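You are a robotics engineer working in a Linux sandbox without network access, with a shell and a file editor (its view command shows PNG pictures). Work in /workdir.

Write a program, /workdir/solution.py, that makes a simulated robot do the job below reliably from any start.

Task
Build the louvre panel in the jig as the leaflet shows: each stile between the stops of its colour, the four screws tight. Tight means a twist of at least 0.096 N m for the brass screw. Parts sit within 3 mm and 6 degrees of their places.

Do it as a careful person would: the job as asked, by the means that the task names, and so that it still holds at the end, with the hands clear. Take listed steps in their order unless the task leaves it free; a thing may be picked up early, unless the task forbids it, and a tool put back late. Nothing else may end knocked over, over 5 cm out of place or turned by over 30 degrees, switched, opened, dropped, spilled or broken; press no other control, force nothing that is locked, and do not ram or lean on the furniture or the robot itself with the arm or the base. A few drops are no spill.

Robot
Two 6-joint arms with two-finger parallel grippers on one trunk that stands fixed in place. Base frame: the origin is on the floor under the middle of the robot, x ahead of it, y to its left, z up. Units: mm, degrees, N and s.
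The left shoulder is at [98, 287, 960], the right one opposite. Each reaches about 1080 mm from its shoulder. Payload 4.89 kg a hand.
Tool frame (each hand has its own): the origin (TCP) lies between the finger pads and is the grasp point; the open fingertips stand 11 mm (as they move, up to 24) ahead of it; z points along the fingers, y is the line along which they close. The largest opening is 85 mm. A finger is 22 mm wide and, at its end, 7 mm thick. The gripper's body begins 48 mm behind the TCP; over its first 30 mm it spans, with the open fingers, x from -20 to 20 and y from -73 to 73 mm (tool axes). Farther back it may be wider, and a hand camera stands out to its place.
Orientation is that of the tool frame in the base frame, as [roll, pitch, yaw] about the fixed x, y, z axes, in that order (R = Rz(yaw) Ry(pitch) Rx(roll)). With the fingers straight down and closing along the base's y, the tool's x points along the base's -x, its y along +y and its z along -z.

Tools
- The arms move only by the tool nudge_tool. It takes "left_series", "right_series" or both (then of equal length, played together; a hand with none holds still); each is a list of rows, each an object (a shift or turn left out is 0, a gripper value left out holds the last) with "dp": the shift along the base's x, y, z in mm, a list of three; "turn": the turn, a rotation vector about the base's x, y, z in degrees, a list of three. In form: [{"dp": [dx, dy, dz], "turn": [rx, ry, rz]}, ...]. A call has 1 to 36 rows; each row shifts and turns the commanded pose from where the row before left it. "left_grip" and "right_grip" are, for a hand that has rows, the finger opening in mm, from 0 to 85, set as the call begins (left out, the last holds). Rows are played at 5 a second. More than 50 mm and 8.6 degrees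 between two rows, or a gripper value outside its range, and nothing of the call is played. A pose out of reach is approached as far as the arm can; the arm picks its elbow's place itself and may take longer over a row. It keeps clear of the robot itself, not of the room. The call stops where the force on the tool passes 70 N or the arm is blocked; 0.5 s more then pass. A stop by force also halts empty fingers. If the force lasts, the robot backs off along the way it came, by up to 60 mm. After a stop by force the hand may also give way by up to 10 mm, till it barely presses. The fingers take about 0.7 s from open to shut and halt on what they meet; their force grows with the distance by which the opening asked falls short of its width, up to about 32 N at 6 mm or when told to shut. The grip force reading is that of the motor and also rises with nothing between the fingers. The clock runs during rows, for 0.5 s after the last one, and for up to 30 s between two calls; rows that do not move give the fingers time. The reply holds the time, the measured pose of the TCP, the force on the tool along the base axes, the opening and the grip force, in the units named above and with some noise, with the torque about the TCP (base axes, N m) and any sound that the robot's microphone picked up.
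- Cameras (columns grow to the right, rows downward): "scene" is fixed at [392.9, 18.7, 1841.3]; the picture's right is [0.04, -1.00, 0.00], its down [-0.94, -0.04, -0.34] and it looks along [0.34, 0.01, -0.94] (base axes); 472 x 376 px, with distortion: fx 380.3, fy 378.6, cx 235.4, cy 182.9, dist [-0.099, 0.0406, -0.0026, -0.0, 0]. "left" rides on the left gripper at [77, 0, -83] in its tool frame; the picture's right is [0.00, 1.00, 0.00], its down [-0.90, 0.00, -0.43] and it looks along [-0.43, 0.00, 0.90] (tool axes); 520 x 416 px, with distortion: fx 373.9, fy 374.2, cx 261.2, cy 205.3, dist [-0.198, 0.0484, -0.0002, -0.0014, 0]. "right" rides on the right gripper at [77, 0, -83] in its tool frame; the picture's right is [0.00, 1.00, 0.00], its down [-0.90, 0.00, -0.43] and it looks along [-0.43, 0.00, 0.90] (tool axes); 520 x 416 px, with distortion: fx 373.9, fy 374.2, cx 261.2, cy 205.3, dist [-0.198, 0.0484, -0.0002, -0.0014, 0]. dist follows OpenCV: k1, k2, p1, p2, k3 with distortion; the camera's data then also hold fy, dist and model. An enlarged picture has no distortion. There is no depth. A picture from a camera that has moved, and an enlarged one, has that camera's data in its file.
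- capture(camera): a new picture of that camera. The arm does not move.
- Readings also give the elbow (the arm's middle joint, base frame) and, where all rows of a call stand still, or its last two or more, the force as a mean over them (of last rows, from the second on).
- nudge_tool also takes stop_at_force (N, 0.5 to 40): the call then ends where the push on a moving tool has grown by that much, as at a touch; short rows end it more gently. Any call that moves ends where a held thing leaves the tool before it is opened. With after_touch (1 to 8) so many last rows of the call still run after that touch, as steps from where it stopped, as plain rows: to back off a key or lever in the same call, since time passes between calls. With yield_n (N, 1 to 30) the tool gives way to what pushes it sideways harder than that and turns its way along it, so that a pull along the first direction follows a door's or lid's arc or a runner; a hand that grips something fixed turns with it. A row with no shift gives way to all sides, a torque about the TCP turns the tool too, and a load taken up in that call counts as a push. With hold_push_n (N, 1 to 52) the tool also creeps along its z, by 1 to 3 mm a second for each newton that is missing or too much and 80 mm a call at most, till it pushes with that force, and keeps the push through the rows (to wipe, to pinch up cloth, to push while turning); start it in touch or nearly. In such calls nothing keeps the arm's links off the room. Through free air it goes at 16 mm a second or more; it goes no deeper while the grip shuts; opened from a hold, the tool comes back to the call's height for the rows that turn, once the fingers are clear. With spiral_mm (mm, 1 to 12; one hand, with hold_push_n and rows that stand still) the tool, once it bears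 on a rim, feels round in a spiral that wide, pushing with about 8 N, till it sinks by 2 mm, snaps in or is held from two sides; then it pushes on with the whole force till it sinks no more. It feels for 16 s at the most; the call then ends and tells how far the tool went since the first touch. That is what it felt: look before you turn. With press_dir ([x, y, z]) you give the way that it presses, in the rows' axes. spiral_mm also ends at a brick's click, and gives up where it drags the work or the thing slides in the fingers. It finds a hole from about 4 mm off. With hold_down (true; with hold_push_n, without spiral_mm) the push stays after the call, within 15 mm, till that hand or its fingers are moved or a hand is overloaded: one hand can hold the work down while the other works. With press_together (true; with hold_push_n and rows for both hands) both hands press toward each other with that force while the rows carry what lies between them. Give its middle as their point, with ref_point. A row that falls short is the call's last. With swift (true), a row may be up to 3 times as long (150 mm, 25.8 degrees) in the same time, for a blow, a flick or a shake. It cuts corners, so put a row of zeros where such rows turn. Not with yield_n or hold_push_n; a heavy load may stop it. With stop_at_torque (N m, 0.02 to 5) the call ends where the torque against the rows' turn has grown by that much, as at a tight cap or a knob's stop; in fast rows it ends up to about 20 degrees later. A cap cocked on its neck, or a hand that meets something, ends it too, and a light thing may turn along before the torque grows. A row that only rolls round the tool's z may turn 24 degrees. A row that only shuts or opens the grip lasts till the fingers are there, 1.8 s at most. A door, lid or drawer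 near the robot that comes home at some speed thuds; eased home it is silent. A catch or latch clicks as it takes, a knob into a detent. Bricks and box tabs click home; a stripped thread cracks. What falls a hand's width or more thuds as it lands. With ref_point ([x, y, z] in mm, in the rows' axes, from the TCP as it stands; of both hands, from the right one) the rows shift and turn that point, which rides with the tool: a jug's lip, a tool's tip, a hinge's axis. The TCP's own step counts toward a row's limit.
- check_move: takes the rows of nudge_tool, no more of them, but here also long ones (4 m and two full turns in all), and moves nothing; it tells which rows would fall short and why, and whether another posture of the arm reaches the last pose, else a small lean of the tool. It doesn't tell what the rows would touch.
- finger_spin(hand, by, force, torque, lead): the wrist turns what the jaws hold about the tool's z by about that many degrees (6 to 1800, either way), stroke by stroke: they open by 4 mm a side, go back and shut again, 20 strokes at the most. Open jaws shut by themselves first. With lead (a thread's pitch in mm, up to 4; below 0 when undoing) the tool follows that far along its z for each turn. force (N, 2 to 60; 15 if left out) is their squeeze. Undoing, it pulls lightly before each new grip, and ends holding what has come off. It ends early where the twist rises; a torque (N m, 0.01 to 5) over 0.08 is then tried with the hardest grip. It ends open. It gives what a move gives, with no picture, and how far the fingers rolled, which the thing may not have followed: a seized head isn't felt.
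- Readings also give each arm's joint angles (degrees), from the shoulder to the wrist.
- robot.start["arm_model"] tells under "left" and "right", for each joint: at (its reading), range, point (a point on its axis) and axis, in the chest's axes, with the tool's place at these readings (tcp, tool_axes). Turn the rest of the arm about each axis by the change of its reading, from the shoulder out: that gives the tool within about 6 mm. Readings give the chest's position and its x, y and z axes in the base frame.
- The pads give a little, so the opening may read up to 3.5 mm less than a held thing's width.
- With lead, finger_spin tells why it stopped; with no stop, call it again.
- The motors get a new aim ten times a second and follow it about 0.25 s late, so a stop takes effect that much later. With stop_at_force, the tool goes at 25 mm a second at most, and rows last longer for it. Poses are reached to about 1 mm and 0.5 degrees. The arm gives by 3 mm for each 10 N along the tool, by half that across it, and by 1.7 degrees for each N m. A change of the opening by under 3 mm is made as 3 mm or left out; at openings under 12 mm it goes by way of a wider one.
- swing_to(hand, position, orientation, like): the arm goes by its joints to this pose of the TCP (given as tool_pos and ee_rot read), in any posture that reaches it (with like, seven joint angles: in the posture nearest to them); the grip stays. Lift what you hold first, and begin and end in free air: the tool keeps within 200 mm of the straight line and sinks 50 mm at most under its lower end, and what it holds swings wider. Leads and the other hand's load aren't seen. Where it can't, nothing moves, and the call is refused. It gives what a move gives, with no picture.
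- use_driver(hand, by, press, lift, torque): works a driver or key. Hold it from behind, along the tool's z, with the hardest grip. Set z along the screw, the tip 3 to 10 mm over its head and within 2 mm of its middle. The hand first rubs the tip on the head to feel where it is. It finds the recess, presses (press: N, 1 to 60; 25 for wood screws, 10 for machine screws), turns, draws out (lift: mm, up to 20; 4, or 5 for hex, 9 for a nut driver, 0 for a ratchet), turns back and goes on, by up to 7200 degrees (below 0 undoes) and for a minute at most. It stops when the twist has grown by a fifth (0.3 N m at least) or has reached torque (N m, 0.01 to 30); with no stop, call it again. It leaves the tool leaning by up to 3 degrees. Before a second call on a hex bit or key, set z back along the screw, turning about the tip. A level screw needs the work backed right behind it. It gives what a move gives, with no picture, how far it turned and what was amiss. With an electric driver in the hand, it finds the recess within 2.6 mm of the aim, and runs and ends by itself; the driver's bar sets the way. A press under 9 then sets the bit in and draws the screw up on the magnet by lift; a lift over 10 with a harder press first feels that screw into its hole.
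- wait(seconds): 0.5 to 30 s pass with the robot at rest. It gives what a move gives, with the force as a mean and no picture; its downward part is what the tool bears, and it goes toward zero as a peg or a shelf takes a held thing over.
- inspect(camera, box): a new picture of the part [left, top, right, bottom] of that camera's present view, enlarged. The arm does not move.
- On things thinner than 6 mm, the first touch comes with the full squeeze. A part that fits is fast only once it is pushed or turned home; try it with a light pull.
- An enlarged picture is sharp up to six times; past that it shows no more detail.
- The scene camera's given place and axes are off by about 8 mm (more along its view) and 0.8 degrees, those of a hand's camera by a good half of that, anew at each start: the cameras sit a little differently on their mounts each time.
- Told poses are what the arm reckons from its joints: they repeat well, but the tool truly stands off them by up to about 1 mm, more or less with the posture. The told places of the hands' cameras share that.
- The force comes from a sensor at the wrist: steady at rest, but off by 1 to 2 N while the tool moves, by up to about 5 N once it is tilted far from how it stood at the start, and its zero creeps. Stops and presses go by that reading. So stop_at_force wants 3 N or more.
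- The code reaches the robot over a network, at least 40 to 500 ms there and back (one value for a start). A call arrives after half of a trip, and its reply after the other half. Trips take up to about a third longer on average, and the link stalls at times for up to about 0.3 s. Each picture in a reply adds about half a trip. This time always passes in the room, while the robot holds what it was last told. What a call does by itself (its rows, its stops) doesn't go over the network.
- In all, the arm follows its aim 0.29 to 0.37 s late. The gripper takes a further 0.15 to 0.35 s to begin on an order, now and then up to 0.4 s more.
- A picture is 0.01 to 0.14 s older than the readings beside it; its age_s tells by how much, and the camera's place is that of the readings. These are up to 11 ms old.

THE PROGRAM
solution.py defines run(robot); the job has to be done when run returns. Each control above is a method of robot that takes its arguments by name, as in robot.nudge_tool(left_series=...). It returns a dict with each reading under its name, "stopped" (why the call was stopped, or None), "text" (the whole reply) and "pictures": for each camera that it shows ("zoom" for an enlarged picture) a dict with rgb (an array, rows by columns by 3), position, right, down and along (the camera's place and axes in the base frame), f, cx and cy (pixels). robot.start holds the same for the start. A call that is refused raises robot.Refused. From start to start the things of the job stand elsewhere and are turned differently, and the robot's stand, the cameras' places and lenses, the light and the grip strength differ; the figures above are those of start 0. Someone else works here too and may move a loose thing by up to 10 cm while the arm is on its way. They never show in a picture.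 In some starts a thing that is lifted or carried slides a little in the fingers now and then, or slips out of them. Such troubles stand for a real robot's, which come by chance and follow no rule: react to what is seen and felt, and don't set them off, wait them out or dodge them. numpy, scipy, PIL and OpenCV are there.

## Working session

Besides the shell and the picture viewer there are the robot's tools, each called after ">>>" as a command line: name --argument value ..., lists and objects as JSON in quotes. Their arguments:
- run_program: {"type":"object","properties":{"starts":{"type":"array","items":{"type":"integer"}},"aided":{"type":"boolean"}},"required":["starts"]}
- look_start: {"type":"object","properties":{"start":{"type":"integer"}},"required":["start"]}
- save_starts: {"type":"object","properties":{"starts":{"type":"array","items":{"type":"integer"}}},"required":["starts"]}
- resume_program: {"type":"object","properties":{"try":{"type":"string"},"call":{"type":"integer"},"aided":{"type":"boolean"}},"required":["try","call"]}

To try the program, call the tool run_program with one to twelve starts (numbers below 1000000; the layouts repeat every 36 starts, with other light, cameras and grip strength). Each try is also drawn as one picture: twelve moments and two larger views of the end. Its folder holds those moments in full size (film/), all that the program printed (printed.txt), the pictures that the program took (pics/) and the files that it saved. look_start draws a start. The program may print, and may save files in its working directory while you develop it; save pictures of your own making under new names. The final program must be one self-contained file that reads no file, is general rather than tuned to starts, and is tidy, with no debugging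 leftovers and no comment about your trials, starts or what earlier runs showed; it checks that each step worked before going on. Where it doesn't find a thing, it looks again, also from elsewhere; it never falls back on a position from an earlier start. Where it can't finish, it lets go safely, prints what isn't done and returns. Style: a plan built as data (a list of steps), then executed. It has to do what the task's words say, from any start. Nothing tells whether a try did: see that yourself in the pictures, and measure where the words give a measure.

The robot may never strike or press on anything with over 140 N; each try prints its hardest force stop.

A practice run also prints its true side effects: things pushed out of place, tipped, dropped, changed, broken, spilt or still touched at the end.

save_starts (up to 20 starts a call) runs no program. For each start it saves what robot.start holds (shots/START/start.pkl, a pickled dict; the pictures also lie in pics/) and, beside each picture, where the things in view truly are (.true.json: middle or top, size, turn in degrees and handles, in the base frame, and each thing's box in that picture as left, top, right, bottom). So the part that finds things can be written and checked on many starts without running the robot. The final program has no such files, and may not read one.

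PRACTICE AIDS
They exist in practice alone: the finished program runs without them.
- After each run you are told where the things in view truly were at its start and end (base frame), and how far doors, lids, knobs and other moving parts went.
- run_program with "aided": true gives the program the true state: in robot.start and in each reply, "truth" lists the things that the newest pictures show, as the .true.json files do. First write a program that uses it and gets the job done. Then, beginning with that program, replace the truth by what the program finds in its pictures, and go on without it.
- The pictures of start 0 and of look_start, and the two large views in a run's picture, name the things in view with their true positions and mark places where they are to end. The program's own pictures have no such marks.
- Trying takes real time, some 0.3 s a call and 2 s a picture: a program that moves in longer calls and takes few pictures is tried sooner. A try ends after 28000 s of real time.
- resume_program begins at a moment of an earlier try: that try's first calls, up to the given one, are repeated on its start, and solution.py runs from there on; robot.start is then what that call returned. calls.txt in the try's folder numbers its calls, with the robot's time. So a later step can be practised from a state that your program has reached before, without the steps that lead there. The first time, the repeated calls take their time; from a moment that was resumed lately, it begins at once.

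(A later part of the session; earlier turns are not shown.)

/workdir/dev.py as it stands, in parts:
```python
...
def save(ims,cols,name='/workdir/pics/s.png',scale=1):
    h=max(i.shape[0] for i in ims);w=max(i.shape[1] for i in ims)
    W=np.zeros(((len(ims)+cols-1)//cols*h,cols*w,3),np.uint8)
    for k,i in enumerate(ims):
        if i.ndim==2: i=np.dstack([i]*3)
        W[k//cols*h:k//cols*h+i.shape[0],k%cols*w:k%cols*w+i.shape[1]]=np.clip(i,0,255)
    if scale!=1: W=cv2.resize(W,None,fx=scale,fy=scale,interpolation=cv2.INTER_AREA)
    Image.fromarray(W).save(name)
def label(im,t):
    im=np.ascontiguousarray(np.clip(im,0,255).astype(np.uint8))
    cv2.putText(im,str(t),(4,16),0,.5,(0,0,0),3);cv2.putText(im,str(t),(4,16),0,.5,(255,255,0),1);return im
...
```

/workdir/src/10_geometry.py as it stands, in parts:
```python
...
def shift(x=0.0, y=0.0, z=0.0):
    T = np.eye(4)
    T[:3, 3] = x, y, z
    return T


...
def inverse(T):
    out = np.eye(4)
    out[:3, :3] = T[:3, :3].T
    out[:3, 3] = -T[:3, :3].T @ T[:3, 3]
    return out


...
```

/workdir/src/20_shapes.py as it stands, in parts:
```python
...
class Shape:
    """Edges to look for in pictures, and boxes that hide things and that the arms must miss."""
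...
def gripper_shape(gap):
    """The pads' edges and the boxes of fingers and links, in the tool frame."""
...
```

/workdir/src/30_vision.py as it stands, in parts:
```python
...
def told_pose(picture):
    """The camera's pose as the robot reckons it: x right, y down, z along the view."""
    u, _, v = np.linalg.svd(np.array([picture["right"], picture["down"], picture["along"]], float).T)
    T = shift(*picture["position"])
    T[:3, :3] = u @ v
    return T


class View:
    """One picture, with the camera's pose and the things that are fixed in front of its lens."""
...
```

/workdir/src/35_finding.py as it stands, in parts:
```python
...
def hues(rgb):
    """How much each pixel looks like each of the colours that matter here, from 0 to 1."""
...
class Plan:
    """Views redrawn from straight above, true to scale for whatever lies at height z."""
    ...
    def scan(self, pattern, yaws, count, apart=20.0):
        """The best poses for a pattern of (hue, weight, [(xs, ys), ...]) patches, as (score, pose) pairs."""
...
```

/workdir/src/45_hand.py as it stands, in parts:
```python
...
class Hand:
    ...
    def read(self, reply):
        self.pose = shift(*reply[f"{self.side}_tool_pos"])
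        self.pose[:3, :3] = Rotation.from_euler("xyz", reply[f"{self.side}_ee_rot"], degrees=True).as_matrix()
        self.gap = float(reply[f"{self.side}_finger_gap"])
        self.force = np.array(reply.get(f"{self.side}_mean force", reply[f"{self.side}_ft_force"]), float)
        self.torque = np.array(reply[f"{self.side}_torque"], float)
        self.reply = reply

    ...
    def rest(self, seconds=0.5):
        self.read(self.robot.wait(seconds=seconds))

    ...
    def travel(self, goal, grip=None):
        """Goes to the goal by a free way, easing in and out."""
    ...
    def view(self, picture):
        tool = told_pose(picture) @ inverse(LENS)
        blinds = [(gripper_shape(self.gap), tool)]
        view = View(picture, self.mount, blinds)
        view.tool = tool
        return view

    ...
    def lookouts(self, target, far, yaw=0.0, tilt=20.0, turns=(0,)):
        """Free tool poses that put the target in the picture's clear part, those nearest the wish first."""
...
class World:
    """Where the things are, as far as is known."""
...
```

```bash
cd /workdir && cat > v1.py <<'E'
exec(open('/workdir/dev.py').read())
D=pickle.load(open('runs/006_start0/cal.pkl','rb'))
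print(len(D),[ (i,l) for i,(s,l,p) in enumerate(D)][:60])
save([label(D[i][2]['rgb'],i) for i in (0,6,23,39,2,21)],3)
D=pickle.load(open('runs/007_start0/cal.pkl','rb'))
print(len(D),[ (i,d[:-1]) for i,d in enumerate(D)] if not isinstance(D,dict) else D.keys())
E
python3 v1.py | cut -c1-3000; ls runs/004_start0/pics runs/005_start0/pics
```

```text
44 [(0, {'stopped': None, 'text': "clock: 3.4\nleft_tool_pos: [560.2, 500.4, 1099.7]\nleft_ee_rot: [180.0, 0.0, 180.0]\nleft_ft_force: [-0.3, -0.5, 0.0]\nleft_torque: [0.05, -0.04, -0.01]\nleft_finger_gap: 85.2\nleft_gripper_force: 0.0\nleft_joint angles: [-24.5, -0.1, 0.0, 96.4, 96.3, 90.0, -24.5]\nleft_elbow: [62.0, 413.0, 1385.1]\nright_tool_pos: [689.9, 30.6, 1021.1]\nright_ee_rot: [-179.9, -0.6, 180.0]\nright_ft_force: [0.0, 0.3, -0.4]\nright_torque: [-0.06, 0.0, 0.0]\nright_finger_gap: 85.2\nright_gripper_force: 0.1\nright_joint angles: [25.5, 40.0, 0.0, 53.1, 92.5, 89.8, 25.5]\nright_elbow: [303.9, -295.9, 1285.3]\nright joints allow a turn about the tool's z of: [150.0, -200.0]\nchest position: [0.1, 0.0, 960.0]\nchest axes: [[1.0, 0.0001, 0.0], [-0.0001, 1.0, -0.0001], [0.0, 0.0001, 1.0]]", 'clock': 3.4, 'left_tool_pos': [560.2, 500.4, 1099.7], 'left_ee_rot': [180.0, 0.0, 180.0], 'left_ft_force': [-0.3, -0.5, 0.0], 'left_torque': [0.05, -0.04, -0.01], 'left_finger_gap': 85.2, 'left_gripper_force': 0.0, 'left_joint angles': [-24.5, -0.1, 0.0, 96.4, 96.3, 90.0, -24.5], 'left_elbow': [62.0, 413.0, 1385.1], 'right_tool_pos': [689.9, 30.6, 1021.1], 'right_ee_rot': [-179.9, -0.6, 180.0], 'right_ft_force': [0.0, 0.3, -0.4], 'right_torque': [-0.06, 0.0, 0.0], 'right_finger_gap': 85.2, 'right_gripper_force': 0.1, 'right_joint angles': [25.5, 40.0, 0.0, 53.1, 92.5, 89.8, 25.5], 'right_elbow': [303.9, -295.9, 1285.3], "right joints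 allow a turn about the tool's z of": [150.0, -200.0], 'chest position': [0.1, 0.0, 960.0], 'chest axes': [[1.0, 0.0001, 0.0], [-0.0001, 1.0, -0.0001], [0.0, 0.0001, 1.0]], 'pictures': {}}), (1, {'stopped': None, 'text': "clock: 3.4\nleft_tool_pos: [560.2, 500.4, 1099.7]\nleft_ee_rot: [180.0, 0.0, 180.0]\nleft_ft_force: [-0.3, -0.5, 0.0]\nleft_torque: [0.05, -0.04, -0.01]\nleft_finger_gap: 85.2\nleft_gripper_force: 0.0\nleft_joint angles: [-24.5, -0.1, 0.0, 96.4, 96.3, 90.0, -24.5]\nleft_elbow: [62.0, 413.0, 1385.1]\nright_tool_pos: [689.9, 30.6, 1021.1]\nright_ee_rot: [-179.9, -0.6, 180.0]\nright_ft_force: [0.0, 0.3, -0.4]\nright_torque: [-0.06, 0.0, 0.0]\nright_finger_gap: 85.2\nright_gripper_force: 0.1\nright_joint angles: [25.5, 40.0, 0.0, 53.1, 92.5, 89.8, 25.5]\nright_elbow: [303.9, -295.9, 1285.3]\nright joints allow a turn about the tool's z of: [150.0, -200.0]\nchest position: [0.1, 0.0, 960.0]\nchest axes: [[1.0, 0.0001, 0.0], [-0.0001, 1.0, -0.0001], [0.0, 0.0001, 1.0]]", 'clock': 3.4, 'left_tool_pos': [560.2, 500.4, 1099.7], 'left_ee_rot': [180.0, 0.0, 180.0], 'left_ft_force': [-0.3, -0.5, 0.0], 'left_torque': [0.05, -0.04, -0.01], 'left_finger_gap': 85.2, 'left_gripper_force': 0.0, 'left_joint angles': [-24.5, -0.1, 0.0, 96.4, 96.3, 90.0, -24.5], 'left_elbow': [62.0, 413.0, 1385.1], 'right_tool_pos': [689.9, 30.6, 1021.1], 'right_ee_rot': [-179.9, -0.6, 180.0], 'right_ft_force': [0.0, 0.3, -0.4], 'right_torque': [-0.06, 0.0, 0.0], 'right_finger_gap': 85.2, 'right_gripper_force': 0.1, 'right_joint angles': [25
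23 [(0, ((60, 85), 'right', {'stopped': None, 'text': "clock: 10.0\nleft_tool_pos: [699.7, 200.2, 899.9]\nleft_ee_rot: [-179.8, -0.4, -119.6]\nleft_ft_force: [0.0, 0.0, -0.1]\nleft_mean force: [-0.07, 0.01, -0.1]\nleft_torque: [-0.05, 0.0, 0.02]\nleft_finger_gap: 85.2\nleft_gripper_force: 0.0\nleft_joint angles: [7.4, 30.6, 0.0, 87.3, 117.9, 89.6, 67.8]\nleft_elbow: [273.8, 385.0, 1325.9]\nright_tool_pos: [548.9, -61.8, 1116.2]\nright_ee_rot: [-180.0, 49.3, -120.2]\nright_ft_force: [-1.6, 0.7, -3.4]\nright_mean force: [-1.65, 0.74, -3.47]\nright_torque: [0.26, -0.3, -0.17]\nright_finger_gap: 85.2\nright_gripper_force: 0.0\nright_joint angles: [9.2, -1.4, 0.0, 117.1, 152.2, 54.1, -38.5]\nright_elbow: [49.1, -415.0, 1384.9]\nleft joints allow a turn about the tool's z of: [240.0, -100.0]\nchest position: [0.1, -0.1, 960.0]\nchest axes: [[1.0, 0.0, 0.0], [0.0, 1.0, 0.0], [0.0, 0.0, 1.0]]", 'clock': 10.0, 'left_tool_pos': [699.7, 200.2, 899.9], 'left_ee_rot': [-179.8, -0.4, -119.6], 'left_ft_force': [0.0, 0.0, -0.1], 'left_mean force': [-0.07, 0.01, -0.1], 'left_torque': [-0.05, 0.0, 0.02], 'left_finger_gap': 85.2, 'left_gripper_force': 0.0, 'left_joint angles': [7.4, 30.6, 0.0, 87.3, 117.9, 89.6, 67.8], 'left_elbow': [273.8, 385.0, 1325.9], 'right_tool_pos': [548.9, -61.8, 1116.2], 'right_ee_rot': [-180.0, 49.3, -120.2], 'right_ft_force': [-1.6, 0.7, -3.4], 'right_mean force': [-1.65, 0.74, -3.47], 'right_torque': [0.26, -0.3, -0.17], 'right_finger_gap': 85.2, 'right_gripper_force': 0.0, 'right_joint angles': [9.2, -1.4, 0.0, 117.1, 152.2, 54.1, -38.5], 'right_elbow': [49.1, -415.0, 1384.9], "left joints allow a turn about the tool's z of": [240.0, -100.0], 'chest position': [0.1, -0.1, 960.0], 'chest axes': [[1.0, 0.0, 0.0], [0.0, 1.0, 0.0], [0.0, 0.0, 1.0]], 'truth': [{'name':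 'red-tipped stile', 'centre': [796.0, -178.0, 758.0], 'size': [270.0, 30.0, 36.0], 'yaw': -1.0, 'tilt': 0, 'foot_top_z': [740.0, 776.0]}, {'name': 'louvre rail', 'centre': [849.0, -435.0, 758.0], 'size': [30.0, 169.0, 36.0], 'yaw': -84.0, 'tilt': 0, 'foot_top_z': [740.0, 776.0]}, {'name': 'cover bead', 'centre': [757.0, -305.0, 754.0], 'size': [270.0, 30.0, 8.0], 'yaw': 0.0, 'tilt': 0, 'foot_top_z': [750.0, 758.0]}, {'name': 'blue-tipped stile', 'centre': [808.0, -233.0, 758.0], 'size': [270.0, 30.0, 36.0], 'yaw': -180.0, 'tilt': 0, 'foot_top_z': [740.0, 776.0]}, {'name': 'louvre rail', 'centre': [729.0, -519.0, 758.0], 'size': [30.0, 169.0, 36.0], 'yaw': 80.0, 'tilt': 0, 'foot_top_z': [740.0, 776.0]}, {'name': 'cover bead', 'centre': [758.0, -367.0, 754.0], 'size': [270.0, 30.0, 8.0], 'yaw': 0.0, 'tilt': 0, 'foot_top_z': [750.0, 758.0]}, {'name': 'louvre slat', 'centre': [724.0, 445.0, 767.0], 'size': [38.0, 169.0, 7.0], 'yaw': -90.0, 'tilt': 90, 'foot_top_z': [748.0, 786.0]}, {'name': 'louvre slat', 'centre': [725.0, 413.0, 767.0], 'size': [38.0, 169.0, 7.0], 'yaw': -90.0, 'tilt': 90, 'foot_top_z': [748.0, 786.0]}, {'name': 'louvre slat', 'centre': [726.0, 381.0, 767.0], '
runs/004_start0/pics:
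000_left.json
000_left.png
000_right.json
000_right.png
000_scene.json
000_scene.png
001_zoom.json
001_zoom.png
002_zoom.json
002_zoom.png
003_zoom.json
003_zoom.png
004_zoom.json
004_zoom.png
005_zoom.json
005_zoom.png
006_zoom.json
006_zoom.png

runs/005_start0/pics:
000_left.json
000_left.png
000_right.json
000_right.png
000_scene.json
000_scene.png
002_right.json
002_right.png
004_right.json
004_right.png
005_zoom.json
005_zoom.png
007_zoom.json
007_zoom.png
008_zoom.json
008_zoom.png
010_right.json
010_right.png
011_zoom.json
011_zoom.png
013_zoom.json
013_zoom.png
015_right.json
015_right.png
018_right.json
018_right.png
019_zoom.json
019_zoom.png
021_right.json
021_right.png
025_left.json
025_left.png
027_left.json
027_left.png
029_zoom.json
029_zoom.png
031_left.json
031_left.png
032_zoom.json
032_zoom.png
036_left.json
036_left.png
037_zoom.json
037_zoom.png
040_left.json
040_left.png
041_zoom.json
041_zoom.png
045_left.json
045_left.png
046_left.json
046_left.png
```

View /workdir/pics/s.png

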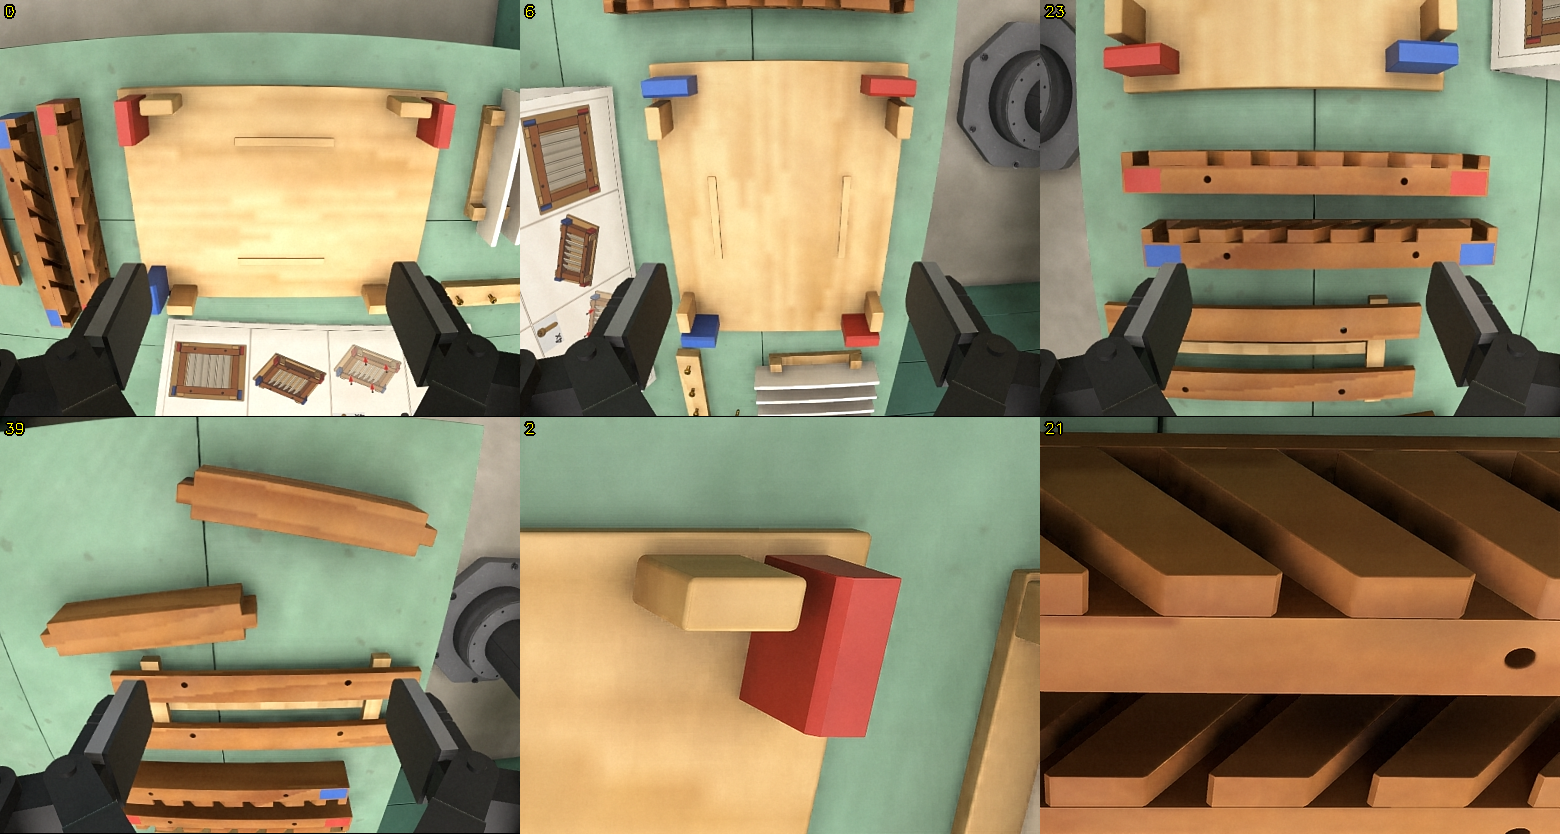

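```bash
cd /workdir && cat > mk.sh <<'E'
#!/bin/sh
# usage: mk.sh [extra files]; with no argument builds the final program
cd /workdir
cat src/*.py "$@" > solution.py
python3 -c "import ast;ast.parse(open('/workdir/solution.py').read())"
E
chmod +x mk.sh
cat > v1.py <<'E'
exec(open('/workdir/dev.py').read())
D=pickle.load(open('runs/007_start0/cal.pkl','rb'))
print([(i,d[0],d[1],d[3]['rgb'].shape[:2],round(d[3]['f'])) for i,d in enumerate(D)])
E
python3 v1.py | cut -c1-1500
```

```text
[(0, (60, 85), 'right', (416, 520), 374), (1, (60, 85), 'zoom', (417, 520), 704), (2, (60, 40), 'right', (416, 520), 374), (3, (60, 40), 'zoom', (417, 520), 704), (4, (60, 18), 'right', (416, 520), 374), (5, (60, 18), 'zoom', (417, 520), 704), (6, (60, 0), 'right', (416, 520), 374), (7, (60, 0), 'zoom', (417, 520), 704), (8, (-30, 85), 'right', (416, 520), 374), (9, (-30, 85), 'zoom', (417, 520), 704), (10, (-30, 40), 'right', (416, 520), 374), (11, (-30, 40), 'zoom', (417, 520), 704), (12, (-30, 18), 'right', (416, 520), 374), (13, (-30, 18), 'zoom', (417, 520), 704), (14, (-30, 0), 'right', (416, 520), 374), (15, (-30, 0), 'zoom', (417, 520), 704), (16, 85, 'left', (416, 520), 374), (17, 60, 'left', (416, 520), 374), (18, 40, 'left', (416, 520), 374), (19, 30, 'left', (416, 520), 374), (20, 18, 'left', (416, 520), 374), (21, 8, 'left', (416, 520), 374), (22, 0, 'left', (416, 520), 374)]
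```

```bash
cd /workdir && cat > t2.py <<'E'


import pickle
def run(robot):
    W=World();L,R=Hand(robot,'left',W),Hand(robot,'right',W);L.other,R.other=R,L
    W.put('unknown',Shape([],[[(700,1500),(-900,900),(740,1000)]]),np.eye(4))
    W.put('wall',Shape([],[[(0,1500),(578,700),(0,2000)]]),np.eye(4))
    D=[]
    def keep(tag,h,zoom=None):
        r=robot.capture(camera=h.side);p=r['pictures'][h.side]
        D.append(dict(tag=tag,side=h.side,pic=p,gap=h.gap,pose=h.pose,truth=r.get('truth')));return h.view(p)
    def go(tag,h,target,far,yaw=0,tilt=20,grip=85,turns=(0,-20,20,-40,40)):
        try:
            P=h.lookouts(np.array(target,float),far,yaw,tilt,turns)
            h.travel(P[0],grip);h.rest()
        except (Trouble,IndexError) as e:
            print(tag,'fail',e);return None
        print(tag,h.pose[:3,3].round(),h.reply['clock'])
        return keep(tag,h)
    L.travel(shift(520,430,1110)@FINGERS_DOWN)
    v=go('s0',R,(800,0,752),420)
    best=None
    for s,T in Plan([v],794,(800,0),(150,200)).scan(JIG_PATTERN,range(-9,10,3),3):
        f=Fit(JIG,T@shift(z=-42),[v],(12,12,15,1,1,3));print(s,T[:3,3],f.pose[:3,3],f.share,f.support)
        if best is None or f.share>best.share: best=f
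    J=best.pose[:3,3].copy();J[2]=752
    W.put('wall',Shape([],[[(0,1500),(J[1]+670,900),(0,2000)]]),np.eye(4))
    go('s1',R,(800,J[1]-300,752),420);go('s2',R,(780,J[1]-560,752),420)
    W.put('unknown',Shape([],[[(600,1500),(-900,900),(740,810)],[(940,1500),(J[1]-250,J[1]+250),(740,1010)],[(700,1100),(J[1]+420,900),(740,970)]]),np.eye(4))
    cal=[(0,20,300,85),(45,20,280,40),(-45,20,280,10),(90,20,330,60),(-90,20,330,25),(0,45,300,0)]
    for k,(yaw,tilt,far,g) in enumerate(cal): go('c%d'%k,R,J,far,yaw,tilt,g)
    go('p0',R,(J[0],J[1]-260,760),260,-90);go('p1',R,(J[0]-20,J[1]-400,760),260,-90);go('p2',R,(J[0],J[1]-540,760),280,-90,10)
    R.travel(shift(560,-450,1110)@FINGERS_DOWN)
    go('s3',L,(820,J[1]+290,752),420);go('s4',L,(850,J[1]+480,800),400,60)
    for k,(yaw,tilt,far,g) in enumerate(cal): go('c%d'%k,L,J,far,yaw,tilt,g)
    go('q0',L,(J[0]-50,J[1]+310,770),260,90);go('q1',L,(J[0]+120,J[1]+280,760),230,0,35)
    go('q2',L,(J[0]+40,J[1]+520,860),300,30,50)
    pickle.dump(D,open('d.pkl','wb'))
    print(' '*3000)
E
./mk.sh t2.py
```

```text
(no output)
```

>>> run_program --starts '[0]' --aided true

```text
start 0: the program ran to its end; ended at 132 s after 71 calls; force stops 0; side effects: none; picture: runs/009_start0/film.png
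truly, at the start (base frame, mm): red-tipped stile middle [796.0, -178.0, 758.0], turned -1.0 degrees; louvre rail middle [849.0, -435.0, 758.0], turned -84.0 degrees; cover bead middle [757.0, -305.0, 754.0], turned 0.0 degrees; blue-tipped stile middle [808.0, -233.0, 758.0], turned -180.0 degrees; louvre rail middle [729.0, -519.0, 758.0], turned 80.0 degrees; cover bead middle [758.0, -367.0, 754.0], turned 0.0 degrees; louvre slat middle [724.0, 445.0, 767.0], turned -90.0 degrees; louvre slat middle [725.0, 413.0, 767.0], turned -90.0 degrees; louvre slat middle [726.0, 381.0, 767.0], turned -90.0 degrees; louvre slat middle [727.0, 349.0, 767.0], turned -90.0 degrees; louvre slat middle [728.0, 317.0, 767.0], turned -90.0 degrees; louvre slat middle [729.0, 285.0, 767.0], turned -90.0 degrees; brass screw middle [849.0, 411.0, 743.0], turned -167.0 degrees; brass screw middle [909.0, 381.0, 756.0], turned -91.0 degrees; brass screw middle [908.0, 331.0, 756.0], turned -91.0 degrees; brass screw middle [907.0, 281.0, 756.0], turned -91.0 degrees
truly, at the end (base frame, mm): red-tipped stile middle [796.0, -178.0, 758.0], turned -1.0 degrees; louvre rail middle [849.0, -435.0, 758.0], turned -84.0 degrees; cover bead middle [757.0, -305.0, 754.0], turned 0.0 degrees; blue-tipped stile middle [808.0, -233.0, 758.0], turned -180.0 degrees; louvre rail middle [729.0, -519.0, 758.0], turned 80.0 degrees; cover bead middle [758.0, -367.0, 754.0], turned 0.0 degrees; louvre slat middle [724.0, 445.0, 767.0], turned -90.0 degrees; louvre slat middle [725.0, 413.0, 767.0], turned -90.0 degrees; louvre slat middle [726.0, 381.0, 767.0], turned -90.0 degrees; louvre slat middle [727.0, 349.0, 767.0], turned -90.0 degrees; louvre slat middle [728.0, 317.0, 767.0], turned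 -90.0 degrees; louvre slat middle [729.0, 285.0, 767.0], turned -90.0 degrees; brass screw middle [849.0, 411.0, 743.0], turned -167.0 degrees; brass screw middle [909.0, 381.0, 756.0], turned -91.0 degrees; brass screw middle [908.0, 331.0, 756.0], turned -91.0 degrees; cross screwdriver middle [754.0, 554.0, 841.0], turned 17.0 degrees
```

```bash
cd /workdir && cat runs/009_start0/printed.txt | cut -c1-200 && cat > v1.py <<'E'
exec(open('/workdir/dev.py').read())
D=pickle.load(open(sys.argv[1]+'/d.pkl','rb'))
save([label(d['pic']['rgb'],d['side'][0]+d['tag']) for d in D],6,scale=.62)
E
python3 v1.py runs/009_start0
```

```text
s0 [ 757.    0. 1068.] 6.7
0.4390367567539215 [782.  56. 794.] [782.80538785  56.94231473 753.95839949] 0.5473382596255423 0.2980171234889132
0.39406707882881165 [ 780. -232.  794.] [ 781.027166   -236.90010282  753.55746403] 0.36081834767000537 0.3276569980867692
0.14004433155059814 [ 758.47517318 -222.88043601  794.        ] [ 763.71120098 -226.26500243  747.12251739] 0.29103771988422883 0.2560617380971243
s1 [ 758. -242. 1068.] 11.2
s2 [ 737. -503. 1068.] 15.7
c0 [772.  58. 952.] 21.9
c1 [779.  53. 933.] 26.2
c2 [779.  61. 933.] 31.8
c3 [783.  38. 981.] 38.6
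c4 [783.  76. 982.] 46.5
c5 [688.  58. 929.] 52.3
p0 [ 783. -202.  922.] 58.1
p1 [ 763. -342.  922.] 62.0
p2 [ 783. -508.  939.] 66.0
s3 [ 777.  347. 1068.] 74.6
s4 [ 831.  504. 1097.] 79.3
c0 [772.  57. 952.] 84.9
c1 [778.  53. 933.] 89.3
c2 [779.  61. 933.] 94.8
c3 [782.  38. 981.] 101.6
c4 [782.  77. 981.] 109.6
c5 [688.  58. 929.] 115.4
q0 [732. 367. 931.] 121.1
q1 [875. 337. 890.] 126.9
q2 [ 728.  523. 1028.] 131.9
                                                                                                                                                                                                        
```

View /workdir/pics/s.png

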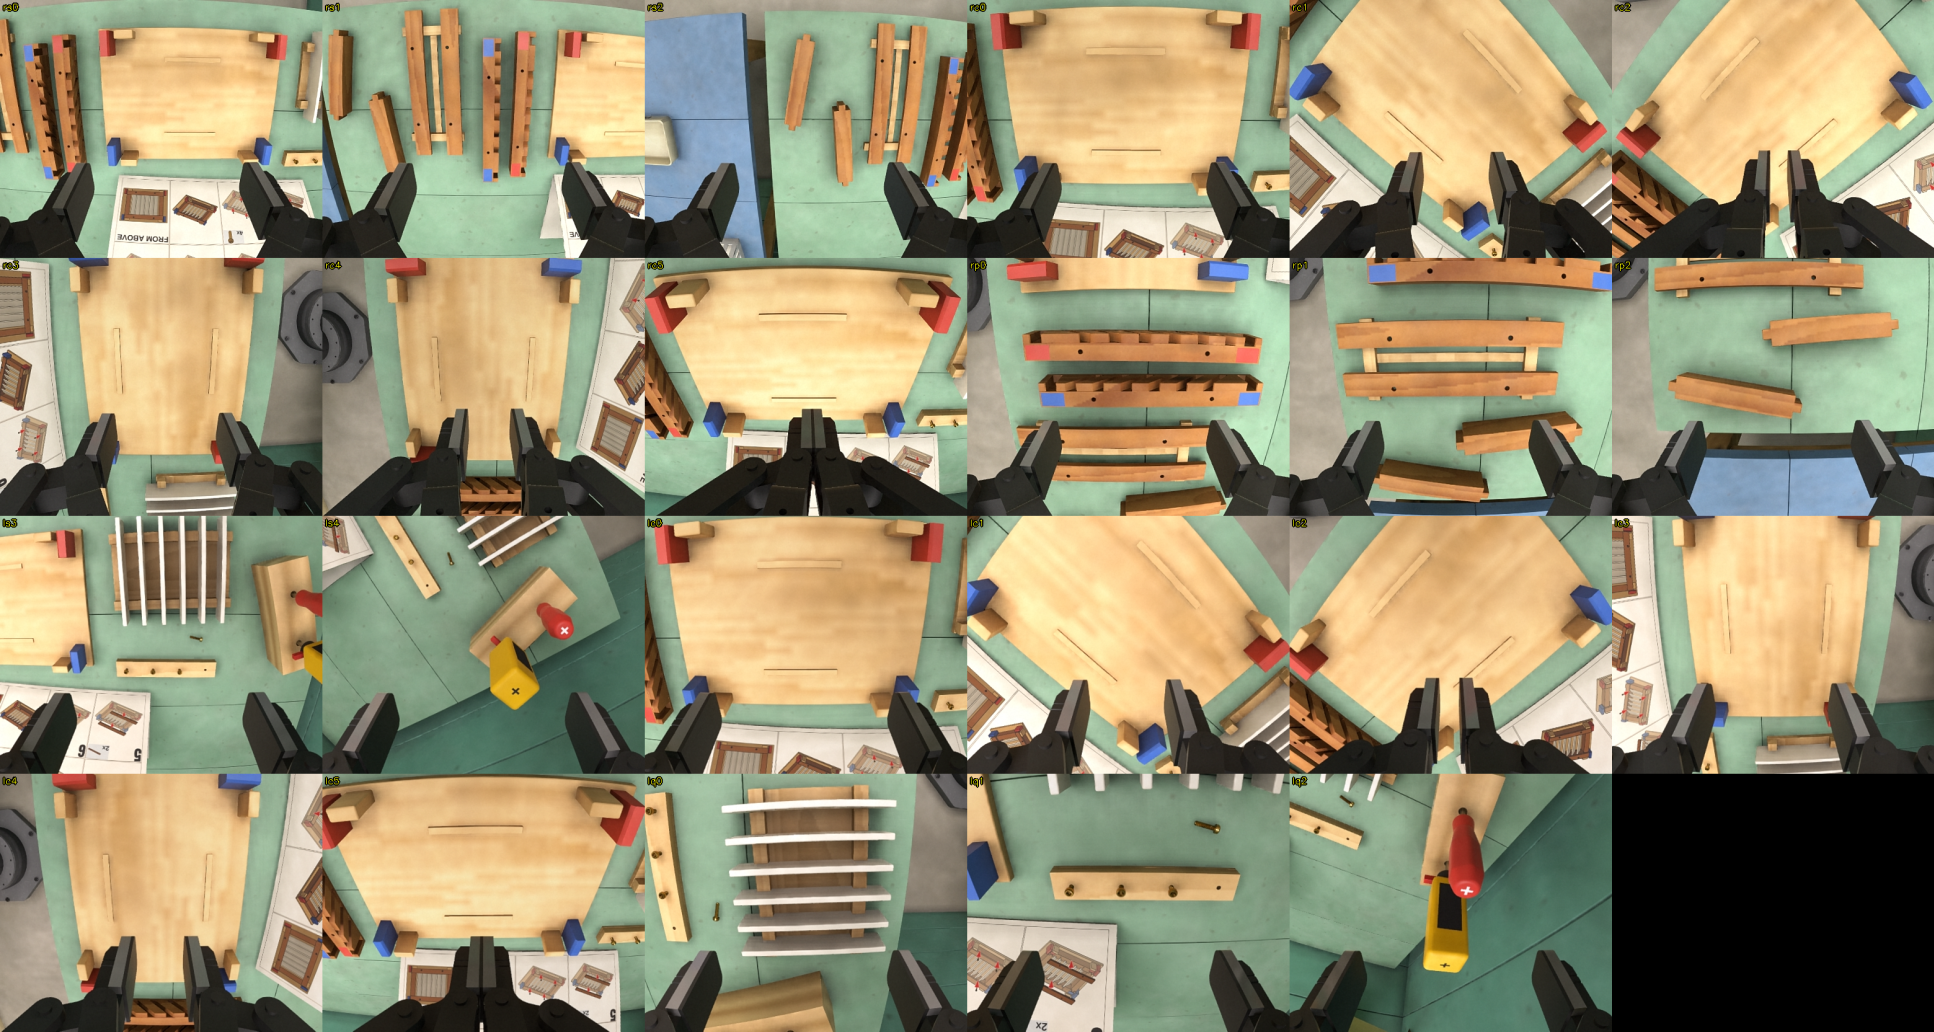

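```bash
cd /workdir && cat >> dev.py <<'E'
def load(run):
    D=pickle.load(open(glob.glob('/workdir/runs/%s*/d.pkl'%run)[0] if not os.path.exists(run) else run,'rb'))
    return {d['side'][0]+d['tag']:d for d in D}
def mkview(d,mount=np.eye(4)):
    tool=told_pose(d['pic'])@inverse(LENS);v=View(d['pic'],mount,[(gripper_shape(d['gap']),tool)]);v.tool=tool;v.gap=d['gap'];return v
E
cat > v2.py <<'E'
exec(open('/workdir/dev.py').read())
ims=[]
for s in range(0,36,3):
    S=pickle.load(open('shots/%d/start.pkl'%s,'rb'))
    for c in('left','right'):
        rgb=S['pictures'][c]['rgb'].astype(np.float32);H=hues(rgb)
        ims.append(label(rgb,'%d%s'%(s,c[0])))
save(ims,6,scale=.6)
E
python3 v2.py
```

```text
(no output)
```

View /workdir/pics/s.png

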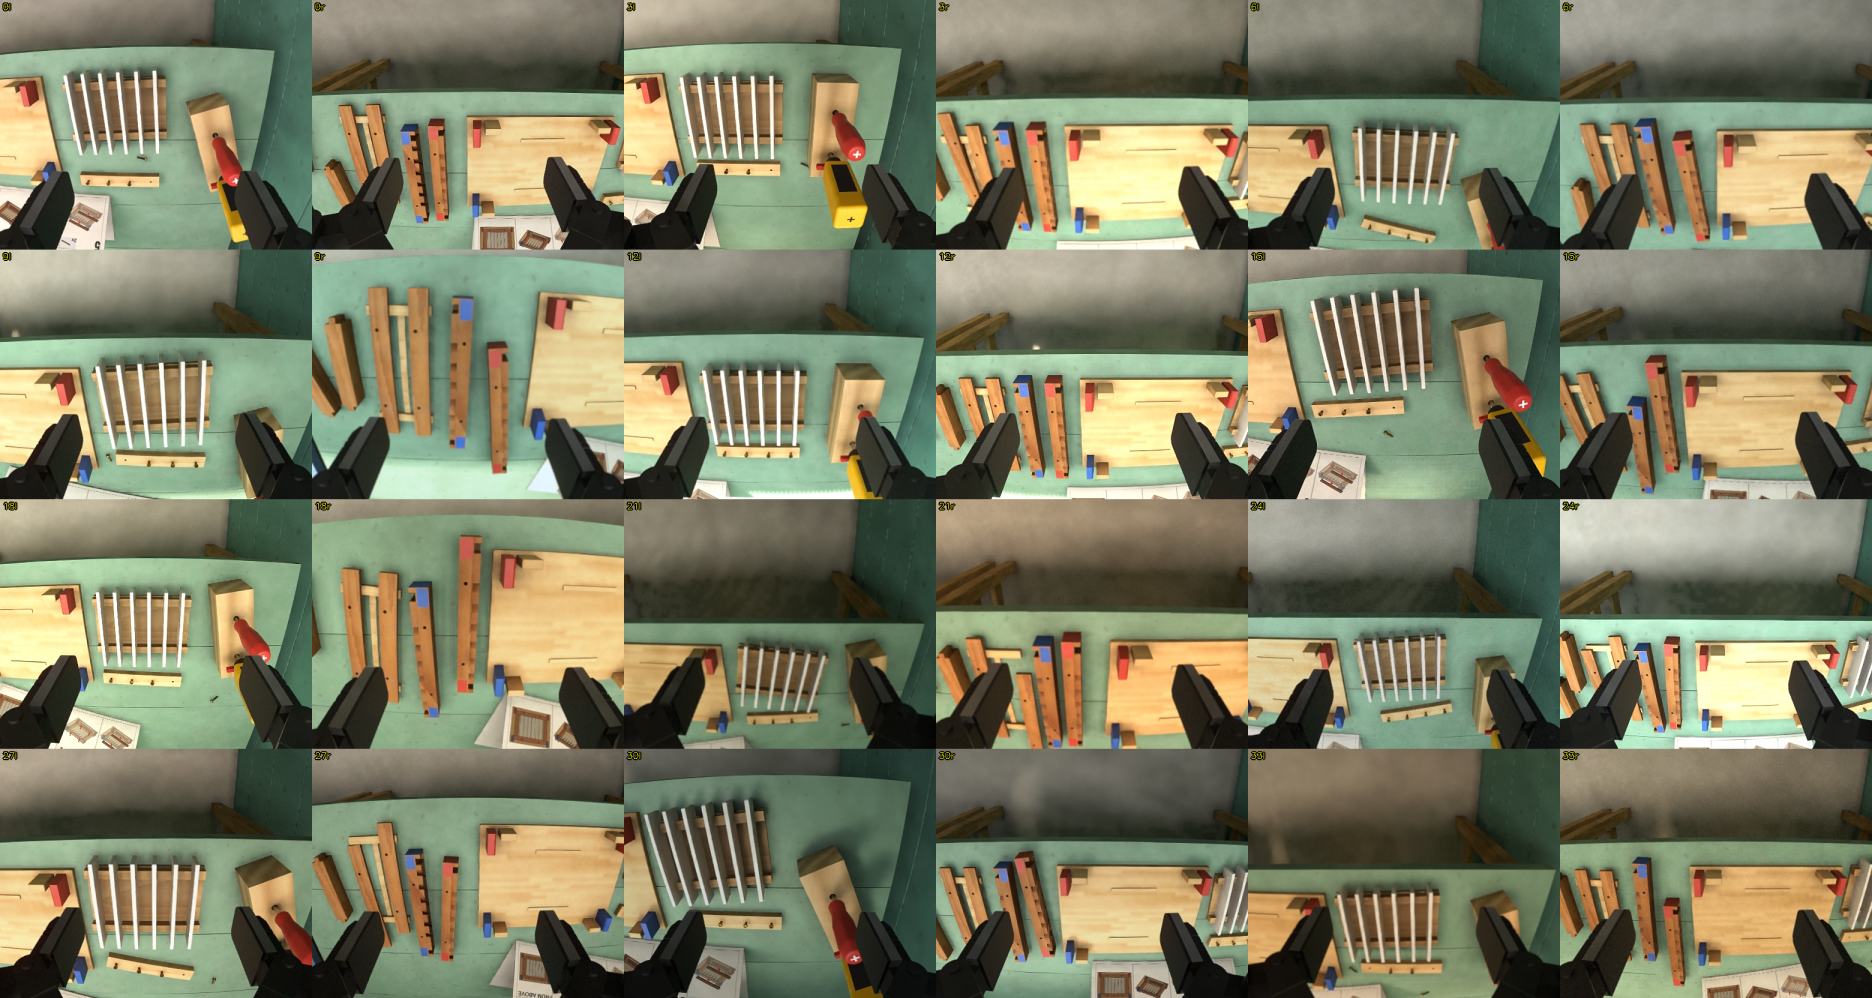

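```bash
cd /workdir && sed -i 's/cal=\[(0,20,300,85),(45,20,280,40),(-45,20,280,10),(90,20,330,60),(-90,20,330,25),(0,45,300,0)\]/cal=[(0,15,340,85),(45,20,340,40),(-45,20,340,10),(90,15,380,60),(-90,15,380,25),(0,45,330,0)]/' t2.py && ./mk.sh t2.py
```

```text
(no output)
```

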